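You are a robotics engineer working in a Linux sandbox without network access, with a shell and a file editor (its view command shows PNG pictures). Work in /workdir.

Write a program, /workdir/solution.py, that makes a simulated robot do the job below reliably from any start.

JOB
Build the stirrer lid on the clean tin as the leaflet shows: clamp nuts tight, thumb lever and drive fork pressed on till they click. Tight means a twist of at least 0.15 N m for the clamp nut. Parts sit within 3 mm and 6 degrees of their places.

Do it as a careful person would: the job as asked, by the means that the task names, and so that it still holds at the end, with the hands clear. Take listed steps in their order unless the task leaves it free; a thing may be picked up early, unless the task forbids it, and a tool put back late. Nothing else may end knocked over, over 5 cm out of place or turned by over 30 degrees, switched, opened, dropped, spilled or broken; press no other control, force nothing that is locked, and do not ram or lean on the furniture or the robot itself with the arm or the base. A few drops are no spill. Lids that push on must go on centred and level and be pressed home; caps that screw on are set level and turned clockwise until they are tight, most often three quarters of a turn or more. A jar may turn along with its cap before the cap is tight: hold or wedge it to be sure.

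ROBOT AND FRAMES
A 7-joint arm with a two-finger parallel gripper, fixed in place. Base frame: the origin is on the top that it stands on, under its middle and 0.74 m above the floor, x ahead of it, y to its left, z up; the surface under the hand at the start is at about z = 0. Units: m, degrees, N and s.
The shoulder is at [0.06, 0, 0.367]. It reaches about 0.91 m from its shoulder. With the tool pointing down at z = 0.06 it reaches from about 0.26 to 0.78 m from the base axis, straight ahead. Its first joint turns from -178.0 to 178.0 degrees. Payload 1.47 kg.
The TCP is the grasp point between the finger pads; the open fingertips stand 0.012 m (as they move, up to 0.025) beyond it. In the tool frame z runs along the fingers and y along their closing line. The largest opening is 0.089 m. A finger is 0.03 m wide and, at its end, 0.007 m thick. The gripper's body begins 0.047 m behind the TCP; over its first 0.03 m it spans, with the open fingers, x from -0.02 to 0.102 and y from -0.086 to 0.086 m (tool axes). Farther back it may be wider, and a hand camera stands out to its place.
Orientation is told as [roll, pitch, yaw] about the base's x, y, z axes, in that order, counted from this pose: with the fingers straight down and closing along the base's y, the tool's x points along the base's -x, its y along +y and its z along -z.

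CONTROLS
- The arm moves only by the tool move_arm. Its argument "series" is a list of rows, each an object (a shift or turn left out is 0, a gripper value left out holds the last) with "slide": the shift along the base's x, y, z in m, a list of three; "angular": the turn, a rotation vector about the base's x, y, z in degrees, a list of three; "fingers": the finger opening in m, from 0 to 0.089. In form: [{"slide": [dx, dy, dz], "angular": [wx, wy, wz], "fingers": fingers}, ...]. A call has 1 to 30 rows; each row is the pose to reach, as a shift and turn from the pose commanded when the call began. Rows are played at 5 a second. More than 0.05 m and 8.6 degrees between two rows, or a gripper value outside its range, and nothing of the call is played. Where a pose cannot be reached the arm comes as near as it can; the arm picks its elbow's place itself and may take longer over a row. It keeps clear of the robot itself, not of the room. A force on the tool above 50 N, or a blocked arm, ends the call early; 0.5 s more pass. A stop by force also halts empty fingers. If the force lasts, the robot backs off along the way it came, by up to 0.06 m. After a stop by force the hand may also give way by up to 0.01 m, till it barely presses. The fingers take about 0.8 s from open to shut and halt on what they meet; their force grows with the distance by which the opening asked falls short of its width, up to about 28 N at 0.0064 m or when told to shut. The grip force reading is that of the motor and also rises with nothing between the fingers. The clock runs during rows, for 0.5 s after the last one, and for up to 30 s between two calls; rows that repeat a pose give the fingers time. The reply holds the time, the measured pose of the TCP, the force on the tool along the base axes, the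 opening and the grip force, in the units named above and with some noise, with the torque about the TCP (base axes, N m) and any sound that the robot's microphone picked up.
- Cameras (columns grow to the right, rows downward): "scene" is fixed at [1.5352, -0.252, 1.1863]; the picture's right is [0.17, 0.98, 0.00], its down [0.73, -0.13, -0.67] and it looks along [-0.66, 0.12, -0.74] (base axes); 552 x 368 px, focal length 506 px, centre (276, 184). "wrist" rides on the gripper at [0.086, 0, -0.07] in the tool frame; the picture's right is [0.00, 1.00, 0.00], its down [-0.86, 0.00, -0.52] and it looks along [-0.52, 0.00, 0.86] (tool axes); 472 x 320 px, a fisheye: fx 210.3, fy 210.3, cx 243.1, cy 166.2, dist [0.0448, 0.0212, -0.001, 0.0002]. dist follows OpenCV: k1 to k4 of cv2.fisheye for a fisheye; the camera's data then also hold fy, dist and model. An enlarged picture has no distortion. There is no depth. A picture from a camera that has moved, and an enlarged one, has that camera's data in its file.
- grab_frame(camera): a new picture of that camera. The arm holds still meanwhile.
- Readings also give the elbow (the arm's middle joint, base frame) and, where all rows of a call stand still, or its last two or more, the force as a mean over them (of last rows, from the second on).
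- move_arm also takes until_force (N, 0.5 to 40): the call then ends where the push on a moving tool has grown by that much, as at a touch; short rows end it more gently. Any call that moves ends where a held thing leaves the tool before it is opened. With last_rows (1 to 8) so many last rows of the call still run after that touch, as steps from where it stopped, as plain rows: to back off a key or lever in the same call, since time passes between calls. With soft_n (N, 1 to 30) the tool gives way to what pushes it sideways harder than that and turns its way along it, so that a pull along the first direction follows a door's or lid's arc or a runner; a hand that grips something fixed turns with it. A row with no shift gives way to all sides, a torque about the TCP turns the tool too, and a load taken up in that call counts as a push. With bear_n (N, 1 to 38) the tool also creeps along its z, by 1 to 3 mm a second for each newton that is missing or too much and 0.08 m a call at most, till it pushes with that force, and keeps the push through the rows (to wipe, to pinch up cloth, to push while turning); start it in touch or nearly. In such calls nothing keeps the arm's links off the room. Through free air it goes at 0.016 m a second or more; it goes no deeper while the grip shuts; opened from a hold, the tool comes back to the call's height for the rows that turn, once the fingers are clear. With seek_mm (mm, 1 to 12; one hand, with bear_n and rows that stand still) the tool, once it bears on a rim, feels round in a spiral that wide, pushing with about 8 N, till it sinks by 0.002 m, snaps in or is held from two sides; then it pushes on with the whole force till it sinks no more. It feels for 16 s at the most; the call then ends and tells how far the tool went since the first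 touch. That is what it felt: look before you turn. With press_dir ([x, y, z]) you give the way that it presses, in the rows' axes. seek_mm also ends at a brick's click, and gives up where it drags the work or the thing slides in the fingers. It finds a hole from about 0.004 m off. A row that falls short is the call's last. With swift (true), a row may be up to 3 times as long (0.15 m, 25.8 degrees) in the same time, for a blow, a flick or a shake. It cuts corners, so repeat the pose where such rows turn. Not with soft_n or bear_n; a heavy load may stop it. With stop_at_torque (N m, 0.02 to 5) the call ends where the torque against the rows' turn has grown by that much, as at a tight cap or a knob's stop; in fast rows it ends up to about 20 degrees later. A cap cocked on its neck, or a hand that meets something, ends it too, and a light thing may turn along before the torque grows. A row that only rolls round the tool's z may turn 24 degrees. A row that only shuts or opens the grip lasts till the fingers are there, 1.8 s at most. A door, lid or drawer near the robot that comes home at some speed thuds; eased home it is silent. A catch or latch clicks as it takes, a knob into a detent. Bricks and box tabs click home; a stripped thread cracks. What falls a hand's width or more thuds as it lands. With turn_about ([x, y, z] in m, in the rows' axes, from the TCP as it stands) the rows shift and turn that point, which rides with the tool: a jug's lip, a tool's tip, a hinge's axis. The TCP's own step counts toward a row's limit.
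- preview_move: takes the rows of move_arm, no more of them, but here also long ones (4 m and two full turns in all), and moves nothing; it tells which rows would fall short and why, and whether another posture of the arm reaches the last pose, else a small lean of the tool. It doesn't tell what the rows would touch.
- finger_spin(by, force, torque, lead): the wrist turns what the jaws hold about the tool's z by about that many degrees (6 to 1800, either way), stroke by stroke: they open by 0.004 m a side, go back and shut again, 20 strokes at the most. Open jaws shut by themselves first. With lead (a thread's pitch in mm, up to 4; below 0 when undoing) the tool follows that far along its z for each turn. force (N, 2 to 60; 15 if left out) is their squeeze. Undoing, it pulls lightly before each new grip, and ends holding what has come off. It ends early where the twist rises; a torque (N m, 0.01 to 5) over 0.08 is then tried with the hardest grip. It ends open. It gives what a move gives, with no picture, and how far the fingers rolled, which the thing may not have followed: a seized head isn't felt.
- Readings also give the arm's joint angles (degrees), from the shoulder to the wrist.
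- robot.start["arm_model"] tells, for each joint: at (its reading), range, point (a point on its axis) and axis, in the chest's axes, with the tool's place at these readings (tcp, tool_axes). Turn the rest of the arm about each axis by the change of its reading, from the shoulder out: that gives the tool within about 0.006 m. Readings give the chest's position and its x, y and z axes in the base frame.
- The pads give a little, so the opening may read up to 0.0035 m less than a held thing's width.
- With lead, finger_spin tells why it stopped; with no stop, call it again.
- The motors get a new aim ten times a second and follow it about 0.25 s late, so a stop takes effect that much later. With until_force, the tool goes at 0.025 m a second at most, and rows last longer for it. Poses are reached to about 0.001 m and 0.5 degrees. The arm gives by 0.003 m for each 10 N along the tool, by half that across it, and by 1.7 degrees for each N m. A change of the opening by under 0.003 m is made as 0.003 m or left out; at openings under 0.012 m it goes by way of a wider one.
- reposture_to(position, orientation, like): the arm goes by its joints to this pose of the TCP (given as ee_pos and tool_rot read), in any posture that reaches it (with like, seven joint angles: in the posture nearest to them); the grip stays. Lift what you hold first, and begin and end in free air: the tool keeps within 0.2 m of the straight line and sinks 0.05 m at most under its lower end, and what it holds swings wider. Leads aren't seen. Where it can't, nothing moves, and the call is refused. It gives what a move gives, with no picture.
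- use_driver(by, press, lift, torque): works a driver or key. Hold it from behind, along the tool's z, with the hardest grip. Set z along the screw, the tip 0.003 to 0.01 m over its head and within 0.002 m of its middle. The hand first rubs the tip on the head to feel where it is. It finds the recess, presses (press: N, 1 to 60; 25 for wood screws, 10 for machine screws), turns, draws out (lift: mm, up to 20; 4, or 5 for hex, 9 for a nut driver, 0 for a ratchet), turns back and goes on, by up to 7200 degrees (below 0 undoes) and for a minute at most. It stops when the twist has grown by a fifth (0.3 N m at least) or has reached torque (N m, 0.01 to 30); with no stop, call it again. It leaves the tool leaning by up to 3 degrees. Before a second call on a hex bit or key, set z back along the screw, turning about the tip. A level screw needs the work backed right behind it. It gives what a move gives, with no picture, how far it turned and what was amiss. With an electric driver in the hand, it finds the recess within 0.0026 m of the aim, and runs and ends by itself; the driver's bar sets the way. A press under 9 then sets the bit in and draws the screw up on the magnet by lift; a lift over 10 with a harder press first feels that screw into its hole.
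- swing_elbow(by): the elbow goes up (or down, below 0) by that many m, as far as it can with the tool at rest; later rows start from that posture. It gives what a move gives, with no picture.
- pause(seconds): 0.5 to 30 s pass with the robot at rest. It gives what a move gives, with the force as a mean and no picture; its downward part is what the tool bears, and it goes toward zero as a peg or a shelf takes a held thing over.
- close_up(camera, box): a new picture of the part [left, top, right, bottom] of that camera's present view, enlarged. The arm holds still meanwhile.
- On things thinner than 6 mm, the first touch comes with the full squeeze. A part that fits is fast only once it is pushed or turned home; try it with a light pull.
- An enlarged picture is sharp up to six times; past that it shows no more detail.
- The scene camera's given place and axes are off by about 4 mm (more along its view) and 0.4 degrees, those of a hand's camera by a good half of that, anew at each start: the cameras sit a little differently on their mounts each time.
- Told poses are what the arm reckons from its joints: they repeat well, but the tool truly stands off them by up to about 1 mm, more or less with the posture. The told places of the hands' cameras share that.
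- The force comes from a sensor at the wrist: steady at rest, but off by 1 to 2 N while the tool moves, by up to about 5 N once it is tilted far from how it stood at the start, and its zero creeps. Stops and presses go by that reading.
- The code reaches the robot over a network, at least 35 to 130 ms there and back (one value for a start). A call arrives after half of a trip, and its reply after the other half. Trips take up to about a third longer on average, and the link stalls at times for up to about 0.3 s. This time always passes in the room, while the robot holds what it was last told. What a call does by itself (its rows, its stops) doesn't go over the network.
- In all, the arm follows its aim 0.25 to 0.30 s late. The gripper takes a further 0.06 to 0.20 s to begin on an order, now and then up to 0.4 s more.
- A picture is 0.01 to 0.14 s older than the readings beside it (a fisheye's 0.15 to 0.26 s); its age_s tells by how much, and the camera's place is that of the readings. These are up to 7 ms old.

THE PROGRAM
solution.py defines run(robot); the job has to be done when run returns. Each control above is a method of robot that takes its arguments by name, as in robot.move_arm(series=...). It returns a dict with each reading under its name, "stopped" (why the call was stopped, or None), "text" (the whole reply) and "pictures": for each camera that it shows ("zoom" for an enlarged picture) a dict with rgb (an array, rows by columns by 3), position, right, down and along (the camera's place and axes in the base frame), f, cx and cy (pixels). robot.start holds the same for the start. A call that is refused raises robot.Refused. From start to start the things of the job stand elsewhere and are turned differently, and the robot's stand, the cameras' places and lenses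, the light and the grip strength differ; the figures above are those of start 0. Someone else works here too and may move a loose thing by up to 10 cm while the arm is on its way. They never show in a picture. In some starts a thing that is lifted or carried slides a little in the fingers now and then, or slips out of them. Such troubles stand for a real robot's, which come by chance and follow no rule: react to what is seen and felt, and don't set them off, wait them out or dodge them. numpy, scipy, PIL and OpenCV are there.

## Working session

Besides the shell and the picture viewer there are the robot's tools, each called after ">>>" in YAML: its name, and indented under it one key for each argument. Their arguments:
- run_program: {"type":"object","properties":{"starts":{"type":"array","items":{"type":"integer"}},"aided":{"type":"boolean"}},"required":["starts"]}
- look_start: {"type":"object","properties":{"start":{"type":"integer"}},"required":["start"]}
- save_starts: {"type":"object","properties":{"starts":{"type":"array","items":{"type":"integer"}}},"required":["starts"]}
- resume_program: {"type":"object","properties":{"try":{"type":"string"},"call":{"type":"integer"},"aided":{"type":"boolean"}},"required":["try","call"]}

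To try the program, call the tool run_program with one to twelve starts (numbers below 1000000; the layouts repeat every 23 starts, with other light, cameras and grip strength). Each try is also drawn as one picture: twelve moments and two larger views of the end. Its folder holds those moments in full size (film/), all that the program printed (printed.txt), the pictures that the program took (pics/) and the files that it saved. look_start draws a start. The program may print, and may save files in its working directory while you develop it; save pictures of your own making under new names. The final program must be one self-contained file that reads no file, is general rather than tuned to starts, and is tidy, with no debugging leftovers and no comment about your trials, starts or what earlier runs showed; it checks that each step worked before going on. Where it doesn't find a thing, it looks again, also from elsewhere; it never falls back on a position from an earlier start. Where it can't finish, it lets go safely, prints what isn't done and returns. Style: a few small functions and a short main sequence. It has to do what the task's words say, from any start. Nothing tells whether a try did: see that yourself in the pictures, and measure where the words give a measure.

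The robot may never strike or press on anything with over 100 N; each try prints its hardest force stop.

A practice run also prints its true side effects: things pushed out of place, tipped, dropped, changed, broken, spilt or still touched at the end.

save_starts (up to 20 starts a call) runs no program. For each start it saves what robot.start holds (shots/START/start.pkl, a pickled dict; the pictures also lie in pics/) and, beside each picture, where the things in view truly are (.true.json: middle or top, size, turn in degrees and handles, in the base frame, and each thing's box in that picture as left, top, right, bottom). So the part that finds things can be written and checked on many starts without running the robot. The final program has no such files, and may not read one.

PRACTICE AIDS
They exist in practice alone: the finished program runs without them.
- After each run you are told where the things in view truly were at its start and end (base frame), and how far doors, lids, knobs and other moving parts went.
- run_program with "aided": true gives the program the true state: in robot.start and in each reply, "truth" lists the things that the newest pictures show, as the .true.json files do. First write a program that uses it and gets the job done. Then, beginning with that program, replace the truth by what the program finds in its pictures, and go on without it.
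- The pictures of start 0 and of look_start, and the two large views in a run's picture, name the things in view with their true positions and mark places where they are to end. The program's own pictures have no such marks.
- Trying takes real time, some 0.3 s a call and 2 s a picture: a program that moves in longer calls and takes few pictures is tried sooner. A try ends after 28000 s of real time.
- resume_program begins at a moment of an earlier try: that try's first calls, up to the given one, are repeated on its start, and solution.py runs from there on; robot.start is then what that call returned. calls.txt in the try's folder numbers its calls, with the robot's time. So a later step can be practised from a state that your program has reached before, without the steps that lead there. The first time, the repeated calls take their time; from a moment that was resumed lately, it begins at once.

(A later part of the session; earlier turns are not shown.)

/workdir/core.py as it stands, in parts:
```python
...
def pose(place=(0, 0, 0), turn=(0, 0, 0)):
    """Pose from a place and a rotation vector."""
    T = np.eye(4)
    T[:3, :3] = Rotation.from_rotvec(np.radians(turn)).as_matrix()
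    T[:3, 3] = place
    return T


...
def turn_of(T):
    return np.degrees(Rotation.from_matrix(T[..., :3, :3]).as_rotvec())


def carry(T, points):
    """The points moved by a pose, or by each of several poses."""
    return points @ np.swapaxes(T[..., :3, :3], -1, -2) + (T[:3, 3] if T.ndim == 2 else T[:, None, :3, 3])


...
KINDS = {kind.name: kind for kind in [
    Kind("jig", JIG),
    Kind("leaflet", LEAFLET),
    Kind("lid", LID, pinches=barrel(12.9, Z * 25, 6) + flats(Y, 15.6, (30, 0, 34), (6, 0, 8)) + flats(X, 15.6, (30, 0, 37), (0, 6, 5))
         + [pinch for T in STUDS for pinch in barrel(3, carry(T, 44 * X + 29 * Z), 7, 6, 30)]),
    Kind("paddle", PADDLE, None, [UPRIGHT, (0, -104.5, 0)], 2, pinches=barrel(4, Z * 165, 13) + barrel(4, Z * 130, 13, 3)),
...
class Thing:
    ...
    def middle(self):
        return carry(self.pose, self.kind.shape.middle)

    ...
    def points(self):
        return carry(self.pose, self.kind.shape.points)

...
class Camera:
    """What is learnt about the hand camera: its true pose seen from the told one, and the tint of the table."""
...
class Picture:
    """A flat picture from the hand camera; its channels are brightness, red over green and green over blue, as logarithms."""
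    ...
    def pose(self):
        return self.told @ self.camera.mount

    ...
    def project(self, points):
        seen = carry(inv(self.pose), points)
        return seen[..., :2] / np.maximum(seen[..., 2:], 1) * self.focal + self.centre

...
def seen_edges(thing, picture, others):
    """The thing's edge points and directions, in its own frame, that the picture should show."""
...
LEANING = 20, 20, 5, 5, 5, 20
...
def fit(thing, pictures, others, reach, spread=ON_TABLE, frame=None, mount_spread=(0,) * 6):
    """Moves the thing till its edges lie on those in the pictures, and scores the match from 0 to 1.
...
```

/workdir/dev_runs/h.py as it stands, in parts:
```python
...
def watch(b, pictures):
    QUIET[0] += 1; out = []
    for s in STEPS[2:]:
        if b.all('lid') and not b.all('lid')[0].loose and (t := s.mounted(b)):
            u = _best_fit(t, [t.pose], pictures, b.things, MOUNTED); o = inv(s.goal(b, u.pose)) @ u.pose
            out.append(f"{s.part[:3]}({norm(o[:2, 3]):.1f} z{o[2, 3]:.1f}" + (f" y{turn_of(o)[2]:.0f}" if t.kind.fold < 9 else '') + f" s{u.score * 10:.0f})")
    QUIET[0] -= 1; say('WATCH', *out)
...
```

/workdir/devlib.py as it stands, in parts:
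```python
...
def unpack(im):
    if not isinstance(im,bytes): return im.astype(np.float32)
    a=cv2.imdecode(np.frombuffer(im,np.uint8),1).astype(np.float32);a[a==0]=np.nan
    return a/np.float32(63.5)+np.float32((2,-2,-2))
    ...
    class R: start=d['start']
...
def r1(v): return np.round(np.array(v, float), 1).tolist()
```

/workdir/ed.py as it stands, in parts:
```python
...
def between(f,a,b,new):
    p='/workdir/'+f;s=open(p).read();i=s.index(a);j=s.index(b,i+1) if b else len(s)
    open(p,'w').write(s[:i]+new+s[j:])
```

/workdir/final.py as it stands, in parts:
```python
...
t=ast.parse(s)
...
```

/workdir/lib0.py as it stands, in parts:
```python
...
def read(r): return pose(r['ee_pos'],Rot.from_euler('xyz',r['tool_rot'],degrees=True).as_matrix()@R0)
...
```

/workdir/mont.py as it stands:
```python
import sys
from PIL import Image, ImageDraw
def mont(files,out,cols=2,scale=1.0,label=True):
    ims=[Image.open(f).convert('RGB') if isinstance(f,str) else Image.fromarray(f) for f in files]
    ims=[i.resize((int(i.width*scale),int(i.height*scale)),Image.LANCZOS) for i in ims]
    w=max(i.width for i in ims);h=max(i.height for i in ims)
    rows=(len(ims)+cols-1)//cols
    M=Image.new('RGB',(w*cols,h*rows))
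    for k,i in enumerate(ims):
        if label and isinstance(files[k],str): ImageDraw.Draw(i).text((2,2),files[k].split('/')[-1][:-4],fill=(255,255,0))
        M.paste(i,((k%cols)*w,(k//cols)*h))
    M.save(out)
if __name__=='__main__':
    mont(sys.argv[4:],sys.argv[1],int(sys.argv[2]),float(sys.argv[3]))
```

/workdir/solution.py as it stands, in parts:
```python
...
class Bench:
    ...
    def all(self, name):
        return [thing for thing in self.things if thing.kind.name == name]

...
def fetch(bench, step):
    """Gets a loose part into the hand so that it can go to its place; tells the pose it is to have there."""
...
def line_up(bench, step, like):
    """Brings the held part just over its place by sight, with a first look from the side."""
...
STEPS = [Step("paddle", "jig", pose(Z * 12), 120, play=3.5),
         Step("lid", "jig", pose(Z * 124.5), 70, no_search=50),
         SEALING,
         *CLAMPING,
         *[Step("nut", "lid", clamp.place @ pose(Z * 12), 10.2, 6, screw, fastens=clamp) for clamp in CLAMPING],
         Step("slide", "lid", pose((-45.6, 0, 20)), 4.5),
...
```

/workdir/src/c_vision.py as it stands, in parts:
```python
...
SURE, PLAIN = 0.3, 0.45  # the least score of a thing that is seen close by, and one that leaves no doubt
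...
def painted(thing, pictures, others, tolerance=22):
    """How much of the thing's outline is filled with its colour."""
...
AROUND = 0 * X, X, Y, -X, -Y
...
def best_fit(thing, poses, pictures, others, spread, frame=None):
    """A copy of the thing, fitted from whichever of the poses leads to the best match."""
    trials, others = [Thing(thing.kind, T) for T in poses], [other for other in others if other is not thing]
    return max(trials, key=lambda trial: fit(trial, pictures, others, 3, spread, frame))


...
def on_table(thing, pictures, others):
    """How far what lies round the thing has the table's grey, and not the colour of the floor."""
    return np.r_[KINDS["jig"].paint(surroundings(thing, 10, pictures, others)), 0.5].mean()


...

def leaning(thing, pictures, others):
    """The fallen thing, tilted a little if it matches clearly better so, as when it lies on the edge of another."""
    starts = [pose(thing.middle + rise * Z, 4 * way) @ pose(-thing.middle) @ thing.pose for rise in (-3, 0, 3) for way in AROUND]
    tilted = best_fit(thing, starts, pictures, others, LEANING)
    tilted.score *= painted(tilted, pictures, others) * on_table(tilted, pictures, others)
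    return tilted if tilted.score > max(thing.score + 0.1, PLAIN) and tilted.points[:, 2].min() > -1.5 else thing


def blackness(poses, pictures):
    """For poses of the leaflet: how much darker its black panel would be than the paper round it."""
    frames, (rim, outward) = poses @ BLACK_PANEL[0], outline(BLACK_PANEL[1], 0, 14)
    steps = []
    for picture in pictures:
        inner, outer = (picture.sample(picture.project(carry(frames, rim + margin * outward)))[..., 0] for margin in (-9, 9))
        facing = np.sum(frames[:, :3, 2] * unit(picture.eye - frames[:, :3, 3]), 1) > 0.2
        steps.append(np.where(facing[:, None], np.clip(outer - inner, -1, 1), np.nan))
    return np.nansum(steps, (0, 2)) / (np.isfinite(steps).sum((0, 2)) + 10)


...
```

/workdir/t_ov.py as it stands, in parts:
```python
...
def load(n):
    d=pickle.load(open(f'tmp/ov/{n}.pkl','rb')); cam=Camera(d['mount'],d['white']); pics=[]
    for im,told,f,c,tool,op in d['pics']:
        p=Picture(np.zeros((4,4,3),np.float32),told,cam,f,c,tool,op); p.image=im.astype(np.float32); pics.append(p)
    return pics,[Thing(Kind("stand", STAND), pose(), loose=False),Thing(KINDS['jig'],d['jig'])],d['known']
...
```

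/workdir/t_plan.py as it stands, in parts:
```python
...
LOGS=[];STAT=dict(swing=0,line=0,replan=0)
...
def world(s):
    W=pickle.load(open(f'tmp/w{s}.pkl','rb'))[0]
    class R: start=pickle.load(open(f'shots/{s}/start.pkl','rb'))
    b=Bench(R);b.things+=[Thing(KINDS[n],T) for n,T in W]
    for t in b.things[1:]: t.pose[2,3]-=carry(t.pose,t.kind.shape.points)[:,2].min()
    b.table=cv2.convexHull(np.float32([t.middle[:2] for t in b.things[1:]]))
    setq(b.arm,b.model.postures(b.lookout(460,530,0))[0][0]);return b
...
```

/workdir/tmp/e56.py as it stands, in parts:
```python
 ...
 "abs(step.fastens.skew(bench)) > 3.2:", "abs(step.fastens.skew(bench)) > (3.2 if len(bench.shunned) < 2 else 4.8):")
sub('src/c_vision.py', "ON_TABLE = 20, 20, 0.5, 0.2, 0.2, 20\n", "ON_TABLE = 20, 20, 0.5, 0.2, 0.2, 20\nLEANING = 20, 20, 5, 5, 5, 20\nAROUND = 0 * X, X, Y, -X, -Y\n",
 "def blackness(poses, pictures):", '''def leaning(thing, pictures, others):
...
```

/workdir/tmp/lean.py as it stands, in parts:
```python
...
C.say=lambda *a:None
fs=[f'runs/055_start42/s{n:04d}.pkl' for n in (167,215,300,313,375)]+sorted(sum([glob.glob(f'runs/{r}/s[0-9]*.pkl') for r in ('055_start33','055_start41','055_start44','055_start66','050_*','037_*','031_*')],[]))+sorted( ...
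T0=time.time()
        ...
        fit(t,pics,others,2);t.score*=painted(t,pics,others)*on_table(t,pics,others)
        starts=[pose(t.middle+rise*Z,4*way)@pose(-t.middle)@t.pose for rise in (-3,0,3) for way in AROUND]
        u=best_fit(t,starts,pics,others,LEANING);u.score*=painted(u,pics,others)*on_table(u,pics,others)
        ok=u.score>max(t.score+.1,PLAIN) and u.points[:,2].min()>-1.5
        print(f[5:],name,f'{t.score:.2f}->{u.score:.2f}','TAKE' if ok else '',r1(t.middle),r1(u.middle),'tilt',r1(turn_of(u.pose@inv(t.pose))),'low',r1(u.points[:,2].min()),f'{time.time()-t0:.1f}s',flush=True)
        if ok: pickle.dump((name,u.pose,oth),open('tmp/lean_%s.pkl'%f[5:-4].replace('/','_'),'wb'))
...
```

```bash
cd /workdir && cat > tmp/lean2.py <<'EOF'
from devlib import *
import core as C
from core import *
C.say=lambda *a:None
f='runs/055_start42/s%04d.pkl'%int(sys.argv[1])
ps,name,oth,area,found=pickle.load(open(f,'rb'));pics=[]
for im,told,mount,white,focal,centre,tool,opening in ps:
    p=Picture(np.zeros((4,4,3),np.float32),told,Camera(mount,white),focal,centre,tool,opening);p.image=unpack(im);pics.append(p)
for p in pics: p.camera=pics[0].camera
others=[Thing(KINDS[n],T) for n,T in oth];t=Thing(KINDS[name],found[0]);print('flat',r1(t.middle),r1(turn_of(t.pose)),'jig',r1(others[0].pose[:3,3]),r1(turn_of(others[0].pose)))
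rng=np.random.default_rng(0);R=[];t0=time.time()
while time.time()-t0<9:
    d=rng.uniform((-8,-8,0),(8,8,8));a=rng.uniform(-6,6,3)+Z*180*rng.integers(2)*0
    T=pose(t.middle+d,a)@pose(-t.middle)@t.pose
    if rng.random()<.5: T=pose(carry(T,t.kind.shape.middle),Z*180)@pose(-carry(T,t.kind.shape.middle))@T
    u=Thing(t.kind,T);fit(u,pics,others,6,LEANING);R.append((u.score,r1(u.middle),r1(turn_of(u.pose@inv(t.pose))),r1(u.points[:,2].min()),r1(d),r1(a)))
print(len(R))
for r in sorted(R,reverse=True)[:7]: print(round(r[0],2),*r[1:])
u=None
ims=[]
for p in pics:
    im=np.clip((np.nan_to_num(p.image[...,0],nan=2)-2)*70,0,255).astype(np.uint8);im=cv2.cvtColor(im,cv2.COLOR_GRAY2BGR)
    pts,_=seen_edges(t,p,others)
    for x,y in p.project(carry(t.pose,pts)): cv2.circle(im,(int(x),int(y)),1,(0,0,255),-1)
    c=p.project(t.middle[None])[0].astype(int);im=cv2.copyMakeBorder(im,300,300,300,300,0)[c[1]+80:c[1]+520,c[0]+80:c[0]+520];ims.append(cv2.resize(im,None,fx=1.5,fy=1.5))
cv2.imwrite('tmp/lean%s.png'%sys.argv[1],np.hstack(ims))
EOF
(timeout 30 ./py tmp/lean2.py 167 > tmp/l0.txt 2>&1 & timeout 30 ./py tmp/lean2.py 215 > tmp/l1.txt 2>&1; wait); cat tmp/l0.txt tmp/l1.txt
```

```text
flat [291.1, 40.8, 26.2] [-0.0, -0.0, -44.2] jig [400.3, 100.7, 0.4] [-0.0, 0.1, -0.1]
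90
0.47 [289.1, 41.0, 34.8] [-2.5, -6.6, 1.7] -0.4 [-1.8, 1.8, 5.3] [1.9, -5.0, 1.0]
0.41 [289.7, 39.8, 27.9] [-2.9, -0.4, 2.1] -2.0 [0.3, -0.6, 2.3] [-3.3, 2.3, 2.3]
0.4 [289.2, 39.7, 30.9] [-2.4, 0.4, 1.7] 1.8 [-1.1, -1.2, 4.7] [-4.5, 5.2, 2.2]
0.38 [289.6, 39.9, 32.3] [-4.6, -0.2, 1.5] 0.5 [0.6, -0.9, 7.4] [-5.5, 2.8, 1.4]
0.37 [285.4, 41.5, 28.9] [0.7, 0.1, 0.9] 2.2 [-6.2, 2.0, 3.3] [1.4, 2.3, 1.0]
0.37 [288.4, 36.8, 27.1] [0.1, -3.5, 2.2] -3.4 [-1.5, -4.8, 0.7] [1.0, -2.4, 2.1]
0.37 [287.5, 40.0, 34.6] [-4.6, -0.2, 0.2] 2.8 [-5.7, -1.5, 7.3] [-5.5, 3.9, -1.0]
flat [290.3, 37.4, 26.5] [0.0, 0.0, -43.5] jig [400.3, 100.7, 0.4] [-0.0, 0.1, -0.1]
77
0.44 [286.2, 42.2, 33.7] [-3.5, -6.6, 1.6] -2.2 [-5.4, 6.0, 7.2] [-5.4, -3.6, 1.6]
0.42 [289.7, 39.6, 27.8] [-2.1, -1.3, 1.4] -1.8 [2.0, 1.5, 2.7] [-2.4, 0.5, 1.3]
0.41 [287.6, 39.3, 34.6] [0.5, -6.8, 1.1] 0.4 [-4.9, 1.2, 4.8] [5.5, -5.1, -0.0]
0.38 [291.6, 37.6, 28.4] [1.9, -1.9, 1.6] -0.3 [2.1, -0.1, 1.3] [2.1, -2.2, 2.5]
0.36 [288.9, 39.9, 34.4] [2.8, -0.2, 1.7] 6.4 [-1.2, 1.9, 8.0] [5.4, -0.5, 3.1]
0.33 [288.3, 41.0, 31.4] [3.2, -2.3, 1.1] 2.0 [-1.4, 5.1, 5.0] [5.5, -1.6, 0.6]
0.32 [289.4, 42.5, 27.2] [1.5, 1.3, 3.7] -0.0 [-1.2, 6.0, 0.7] [2.5, 3.5, 3.6]
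```

View /workdir/tmp/lean167.png

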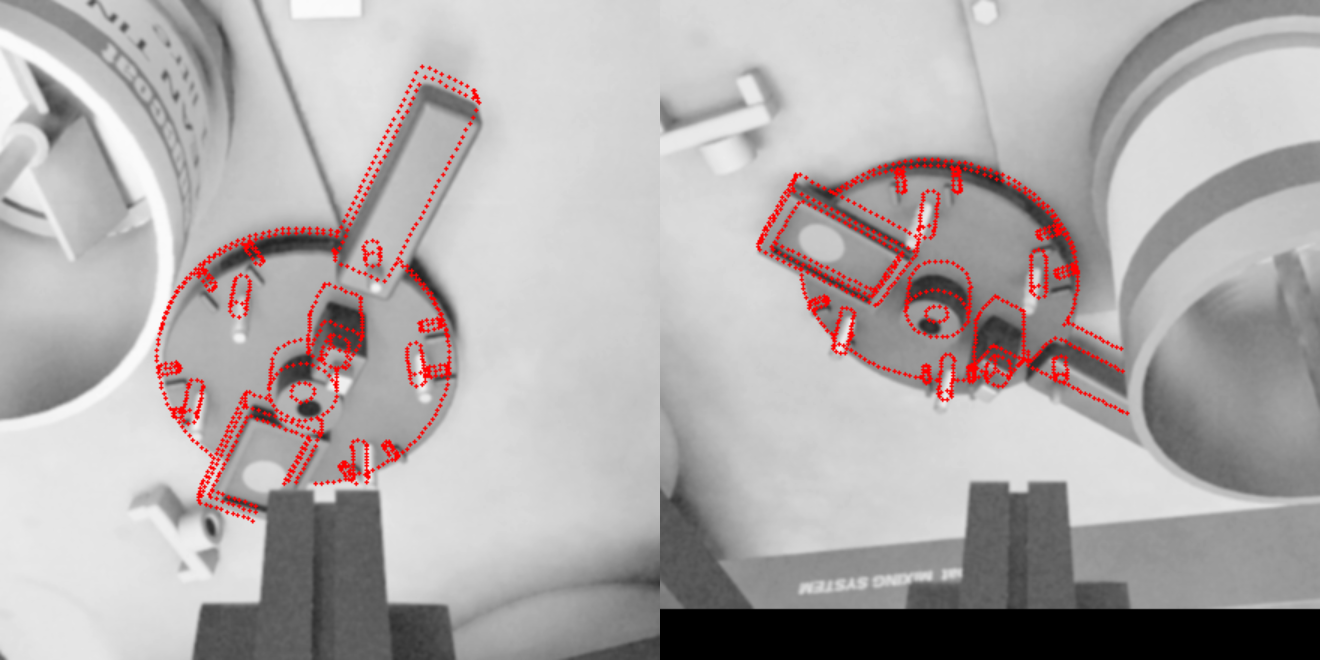

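```bash
cd /workdir && cat > tmp/e57.py <<'EOF'
from ed import *
between('src/c_vision.py', "def leaning(thing, pictures, others):", "def blackness(", '''def leaning(thing, pictures, others):
    """The fallen thing, tilted if it matches clearly better so, as when one side of it lies on the edge of another."""
    tilted = thing
    for rises, angles in [((0, 4, 8), (4, 8)), ((0,), (3,)), ((0,), (2,))] if thing.score < PLAIN else []:
        turns = [pose(rise * Z, angle * way) for rise in rises for angle in angles for way in AROUND]
        tilted = best_fit(thing, [pose(tilted.middle) @ T @ pose(-tilted.middle) @ tilted.pose for T in turns], pictures, others, LEANING)
        tilted.score *= painted(tilted, pictures, others) * on_table(tilted, pictures, others)
    return tilted if tilted.score > max(thing.score + 0.1, PLAIN) and abs(tilted.points[:, 2].min()) < 2 else thing


''')
s=open('tmp/lean.py').read()
a=s.index("        starts=[");b=s.index("        print(f[5:]")
s=s[:a]+"        if t.score>=PLAIN: continue\n        u=leaning(t,pics,others);ok=u is not t\n"+s[b:]
s=s.replace("(167,215,300,313,375)","(167,215,313,375,391,407,478,576,590,653,665,735,820)").replace('>45','>25')
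open('tmp/lean.py','w').write(s)
EOF
./py tmp/e57.py && python3 build.py && python3 final.py; rm -f tmp/lean_*.pkl
(timeout 40 ./py tmp/lean.py 0 > tmp/l0.txt 2>&1 & timeout 40 ./py tmp/lean.py 1 > tmp/l1.txt 2>&1; wait); cat tmp/l0.txt tmp/l1.txt | sort
```

```text
undefined set()
unused {'__init__', 'run', '_', '__post_init__'}
1748 lines; longest 141 [571, 669, 858, 877, 1014]
055_start42/s0167.pkl lid 0.30->0.30  [291.1, 40.6, 26.1] [291.1, 40.6, 26.1] tilt [-0.0, -0.0, -0.0] low -0.4 3.7s
055_start42/s0215.pkl lid 0.36->0.60 TAKE [290.2, 37.9, 26.6] [288.6, 40.2, 34.5] tilt [-3.1, -6.7, 1.2] low -1.2 4.0s
055_start42/s0313.pkl lid 0.18->0.18  [263.3, 102.2, 26.4] [263.3, 102.2, 26.4] tilt [0.0, 0.0, -0.0] low 0.1 4.3s
055_start42/s0375.pkl lid 0.15->0.15  [431.5, 141.4, 158.6] [431.5, 141.4, 158.6] tilt [-0.0, -0.0, -0.0] low 132.2 4.3s
055_start42/s0391.pkl lid 0.12->0.12  [261.8, 362.7, 26.2] [261.8, 362.7, 26.2] tilt [-0.0, -0.0, -0.0] low -0.2 3.4s
055_start42/s0407.pkl lid 0.07->0.07  [476.9, 58.5, 32.2] [476.9, 58.5, 32.2] tilt [-0.0, 0.0, 0.0] low 5.8 3.9s
055_start42/s0478.pkl lid 0.40->0.64 TAKE [288.5, 39.7, 27.3] [288.3, 40.7, 34.4] tilt [-2.8, -6.7, 0.9] low -1.0 4.5s
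055_start42/s0576.pkl lid 0.15->0.15  [347.5, 88.1, 158.9] [347.5, 88.1, 158.9] tilt [-0.0, -0.0, 0.0] low 132.5 4.3s
055_start42/s0590.pkl lid 0.17->0.17  [-4.2, 247.4, 26.3] [-4.2, 247.4, 26.3] tilt [0.0, 0.0, -0.0] low -0.0 3.6s
055_start42/s0653.pkl lid 0.17->0.17  [447.4, 81.5, 158.5] [447.4, 81.5, 158.5] tilt [-0.0, 0.0, -0.0] low 132.2 4.5s
055_start42/s0665.pkl lid 0.15->0.15  [447.7, 65.6, 50.6] [447.7, 65.6, 50.6] tilt [0.0, -0.0, 0.0] low 24.2 3.7s
055_start42/s0735.pkl lid 0.36->0.63 TAKE [289.2, 39.9, 26.3] [288.2, 40.7, 34.2] tilt [-3.0, -6.5, 0.9] low -1.2 4.4s
055_start42/s0820.pkl lid 0.18->0.18  [307.8, 27.9, 26.3] [307.8, 27.9, 26.3] tilt [-0.0, -0.0, -0.0] low -0.1 4.3s
```

```bash
cd /workdir && cp solution.py tmp/final_v4.py && cp -r src tmp/src_056 && cat > tmp/lean3.py <<'EOF'
from t_plan import *
import glob
name,T,oth=pickle.load(open(sorted(glob.glob('tmp/lean_055_start42*.pkl'))[0],'rb'))
b=world(0);b.things=b.things[:1]+[Thing(KINDS[n],P) for n,P in oth]
b.table=cv2.convexHull(np.float32([t.middle[:2] for t in b.things[1:]]));b.middle=b.all('jig')[0].pose[:3,3]
b.all('paddle')[0].loose=False
b.things.append(Thing(KINDS[name],T))
try: C.line_up(b,STEPS[1],C.fetch(b,STEPS[1]));print('ok',OUT,LOGS)
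except Exception as e: print('ERR',repr(e),OUT,LOGS)
EOF
(nohup timeout 60 ./py tmp/lean3.py > tmp/l3.txt 2>&1 &) ; head -c 600 solution.py; grep -c "say(\|watch(" solution.py
```

```text
"""Builds the stirrer lid on the tin.

Things are found and measured by fitting simple shapes to the edges in the hand camera's pictures. Each part is then
fetched, lined up by sight, lowered by feel, pressed or screwed home and inspected; after a setback the step is tried again.
"""
import itertools
from collections import namedtuple
from contextlib import suppress
from dataclasses import dataclass, field
from functools import lru_cache, partial

import cv2
import numpy as np
from numpy.linalg import inv, norm
from scipy.spatial.transform import Rotation

# Lengths are in mm and angles in deg0
```

>>> run_program:
  starts: [65,89]

```text
start 65: the program ran to its end; ended at 1960 s after 1453 calls; force stops 1, the hardest at 50 N; side effects: none; picture: runs/056_start65/film.png
truly, at the start (base frame, m): stirrer paddle middle [0.611, 0.193, 0.092], turned 60.0 degrees; stirrer lid middle [0.218, 0.001, 0.027], turned -90.0 degrees; shaft seal middle [0.646, 0.013, 0.007], turned 77.0 degrees; rim clamp middle [0.726, 0.283, 0.007], turned 168.0 degrees; rim clamp middle [0.457, -0.066, 0.007], turned 50.0 degrees; rim clamp middle [0.724, 0.207, 0.007], turned -150.0 degrees; rim clamp middle [0.704, -0.101, 0.007], turned -95.0 degrees; pouring slide middle [0.412, -0.001, 0.012], turned -18.0 degrees; lever spring middle [0.81, -0.016, 0.009], turned -17.0 degrees; clamp nut middle [0.732, 0.118, 0.011], turned 68.0 degrees; clamp nut middle [0.882, 0.059, 0.011], turned -136.0 degrees; clamp nut middle [0.457, 0.247, 0.011], turned 23.0 degrees; clamp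 nut middle [0.634, -0.088, 0.011], turned 136.0 degrees; thumb lever middle [0.409, 0.247, 0.006], turned -87.0 degrees; drive fork middle [0.206, 0.141, 0.008], turned -172.0 degrees; leaflet middle [0.108, 0.356, 0.133], turned 2.0 degrees
truly, at the end (base frame, m): stirrer paddle middle [0.4, 0.1, 0.104], turned 19.0 degrees; stirrer lid middle [0.426, 0.101, 0.152], turned 1.0 degrees; shaft seal middle [0.4, 0.1, 0.165], turned 92.0 degrees; rim clamp middle [0.429, 0.06, 0.14], turned -55.0 degrees; rim clamp middle [0.428, 0.142, 0.14], turned 56.0 degrees; rim clamp middle [0.371, 0.059, 0.14], turned -125.0 degrees; rim clamp middle [0.369, 0.141, 0.14], turned 126.0 degrees; pouring slide middle [0.353, 0.1, 0.157], turned 1.0 degrees; lever spring middle [0.461, 0.101, 0.16], turned -38.0 degrees; clamp nut middle [0.424, 0.137, 0.166], turned -126.0 degrees; clamp nut middle [0.425, 0.064, 0.166], turned 32.0 degrees; clamp nut middle [0.375, 0.064, 0.166], turned 103.0 degrees; clamp nut middle [0.374, 0.136, 0.166], turned -22.0 degrees; thumb lever middle [0.46, 0.101, 0.176], turned 1.0 degrees; drive fork middle [0.4, 0.1, 0.198], turned -179.0 degrees
Trying again: the paddle is not where it was.
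Trying again: the seal lies otherwise than it seemed.
Trying again: the seal lies otherwise than it seemed.
Trying again: the clamp lies otherwise than it seemed.
Trying again: the clamp lies otherwise than it seemed.
Trying again: the clamp lies otherwise than it seemed.
Trying again: the clamp lies otherwise than it seemed.
Trying again: the clamp lies otherwise than it seemed.
Trying again: the nut lies otherwise than it seemed.
Trying again: the nut lies otherwise than it seemed.
Trying again: the nut lies otherwise than it seemed.
Trying again: the nut lies otherwise than it seemed.
Trying again: the slide does not go in.
Trying again: the slide does not go in.
Trying again: the spring lies otherwise than it seemed.
Trying again: the lever lies otherwise than it seemed.
Trying again: the fork lies otherwise than it seemed.

start 89: the program ran to its end; ended at 1922 s after 1333 calls; force stops 0; side effects: none; picture: runs/056_start89/film.png
truly, at the start (base frame, m): stirrer paddle middle [0.223, -0.124, 0.092], turned -128.0 degrees; stirrer lid middle [0.087, -0.64, 0.027], turned 45.0 degrees; shaft seal middle [0.079, -0.279, 0.007], turned 132.0 degrees; rim clamp middle [0.487, -0.244, 0.007], turned -85.0 degrees; rim clamp middle [0.3, -0.247, 0.007], turned 107.0 degrees; rim clamp middle [0.22, -0.485, 0.007], turned 142.0 degrees; rim clamp middle [0.441, -0.331, 0.007], turned -136.0 degrees; pouring slide middle [0.292, -0.445, 0.012], turned -20.0 degrees; lever spring middle [0.194, -0.216, 0.009], turned 86.0 degrees; clamp nut middle [0.256, 0.056, 0.011], turned 19.0 degrees; clamp nut middle [0.329, -0.368, 0.011], turned -94.0 degrees; clamp nut middle [0.531, -0.278, 0.011], turned 3.0 degrees; clamp nut middle [0.378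, -0.419, 0.011], turned 64.0 degrees; thumb lever middle [0.037, -0.515, 0.006], turned -73.0 degrees; drive fork middle [-0.115, -0.649, 0.008], turned -16.0 degrees; clamp rest middle [0.431, -0.247, 0.006], turned 45.0 degrees
truly, at the end (base frame, m): stirrer paddle middle [0.141, -0.353, 0.104], turned -134.0 degrees; stirrer lid middle [0.161, -0.334, 0.152], turned 44.0 degrees; shaft seal middle [0.141, -0.353, 0.165], turned -90.0 degrees; rim clamp middle [0.192, -0.362, 0.14], turned -12.0 degrees; rim clamp middle [0.134, -0.302, 0.14], turned 99.0 degrees; rim clamp middle [0.093, -0.343, 0.14], turned 170.0 degrees; rim clamp middle [0.15, -0.402, 0.14], turned -81.0 degrees; pouring slide middle [0.109, -0.384, 0.157], turned 43.0 degrees; clamp nut middle [0.185, -0.361, 0.166], turned -145.0 degrees; clamp nut middle [0.099, -0.344, 0.166], turned -15.0 degrees; clamp nut middle [0.149, -0.396, 0.166], turned -173.0 degrees; clamp nut middle [0.135, -0.309, 0.166], turned 71.0 degrees; thumb lever middle [0.186, -0.31, 0.176], turned 43.0 degrees; drive fork middle [0.141, -0.353, 0.198], turned 45.0 degrees
Trying again: the clamp has turned under its nut.
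```

```bash
cd /workdir; cat tmp/l3.txt; grep -n -i "force\b.*stop\|stopped" runs/056_start65/calls.txt | grep -v "as much as" | head; head -30 runs/056_start65/calls.txt | cut -c1-160; ls runs/056_start65 runs/056_start65/pics | head -30
```

```text
ok ['c0t-13/-20'] []
1 2.0 s move_arm
2 5.5 s reposture_to
3 7.9 s reposture_to
4 9.8 s move_arm
5 9.9 s close_up
6 10.0 s close_up
7 10.1 s close_up
8 10.2 s close_up
9 11.5 s reposture_to
10 12.7 s move_arm
11 12.7 s close_up
12 12.8 s close_up
13 12.9 s close_up
14 13.0 s close_up
15 15.3 s reposture_to
16 17.2 s move_arm
17 17.3 s close_up
18 17.4 s close_up
19 17.4 s close_up
20 17.5 s close_up
21 19.7 s reposture_to
22 21.7 s move_arm
23 21.7 s close_up
24 21.8 s close_up
25 21.9 s close_up
26 21.9 s close_up
27 24.2 s reposture_to
28 26.1 s move_arm
29 26.1 s close_up
30 26.2 s close_up
runs/056_start65:
calls.txt
film
film.png
pics
printed.txt
solution.py

runs/056_start65/pics:
000_scene.json
000_scene.png
000_wrist.json
000_wrist.png
006_zoom.json
006_zoom.png
007_zoom.json
007_zoom.png
008_zoom.json
008_zoom.png
009_zoom.json
009_zoom.png
013_zoom.json
013_zoom.png
014_zoom.json
014_zoom.png
015_zoom.json
015_zoom.png
016_zoom.json
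016_zoom.png
020_zoom.json
```

View /workdir/runs/056_start65/film.png

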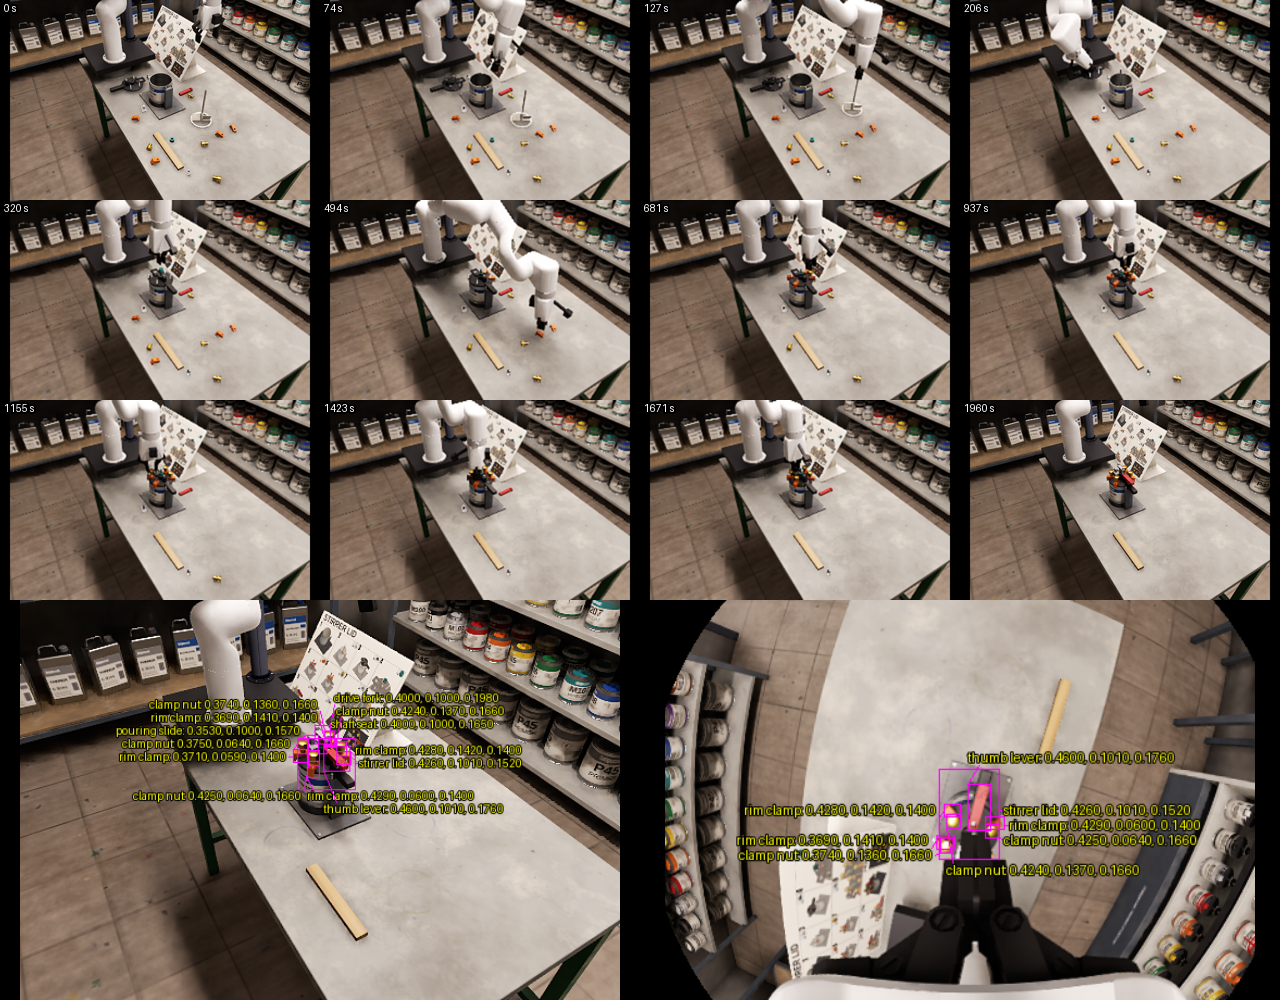

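View /workdir/runs/056_start89/film.png

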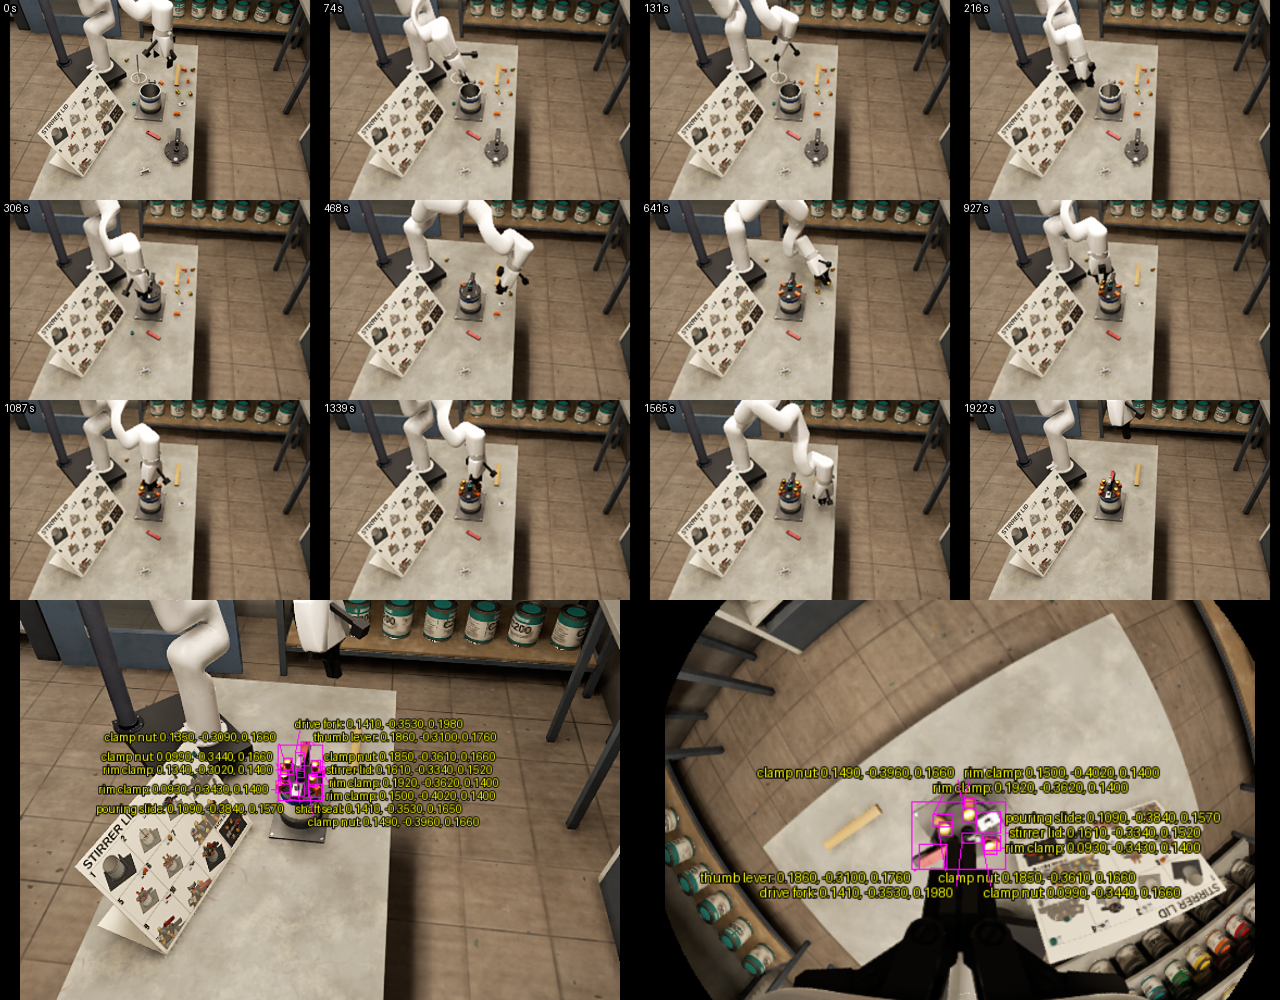

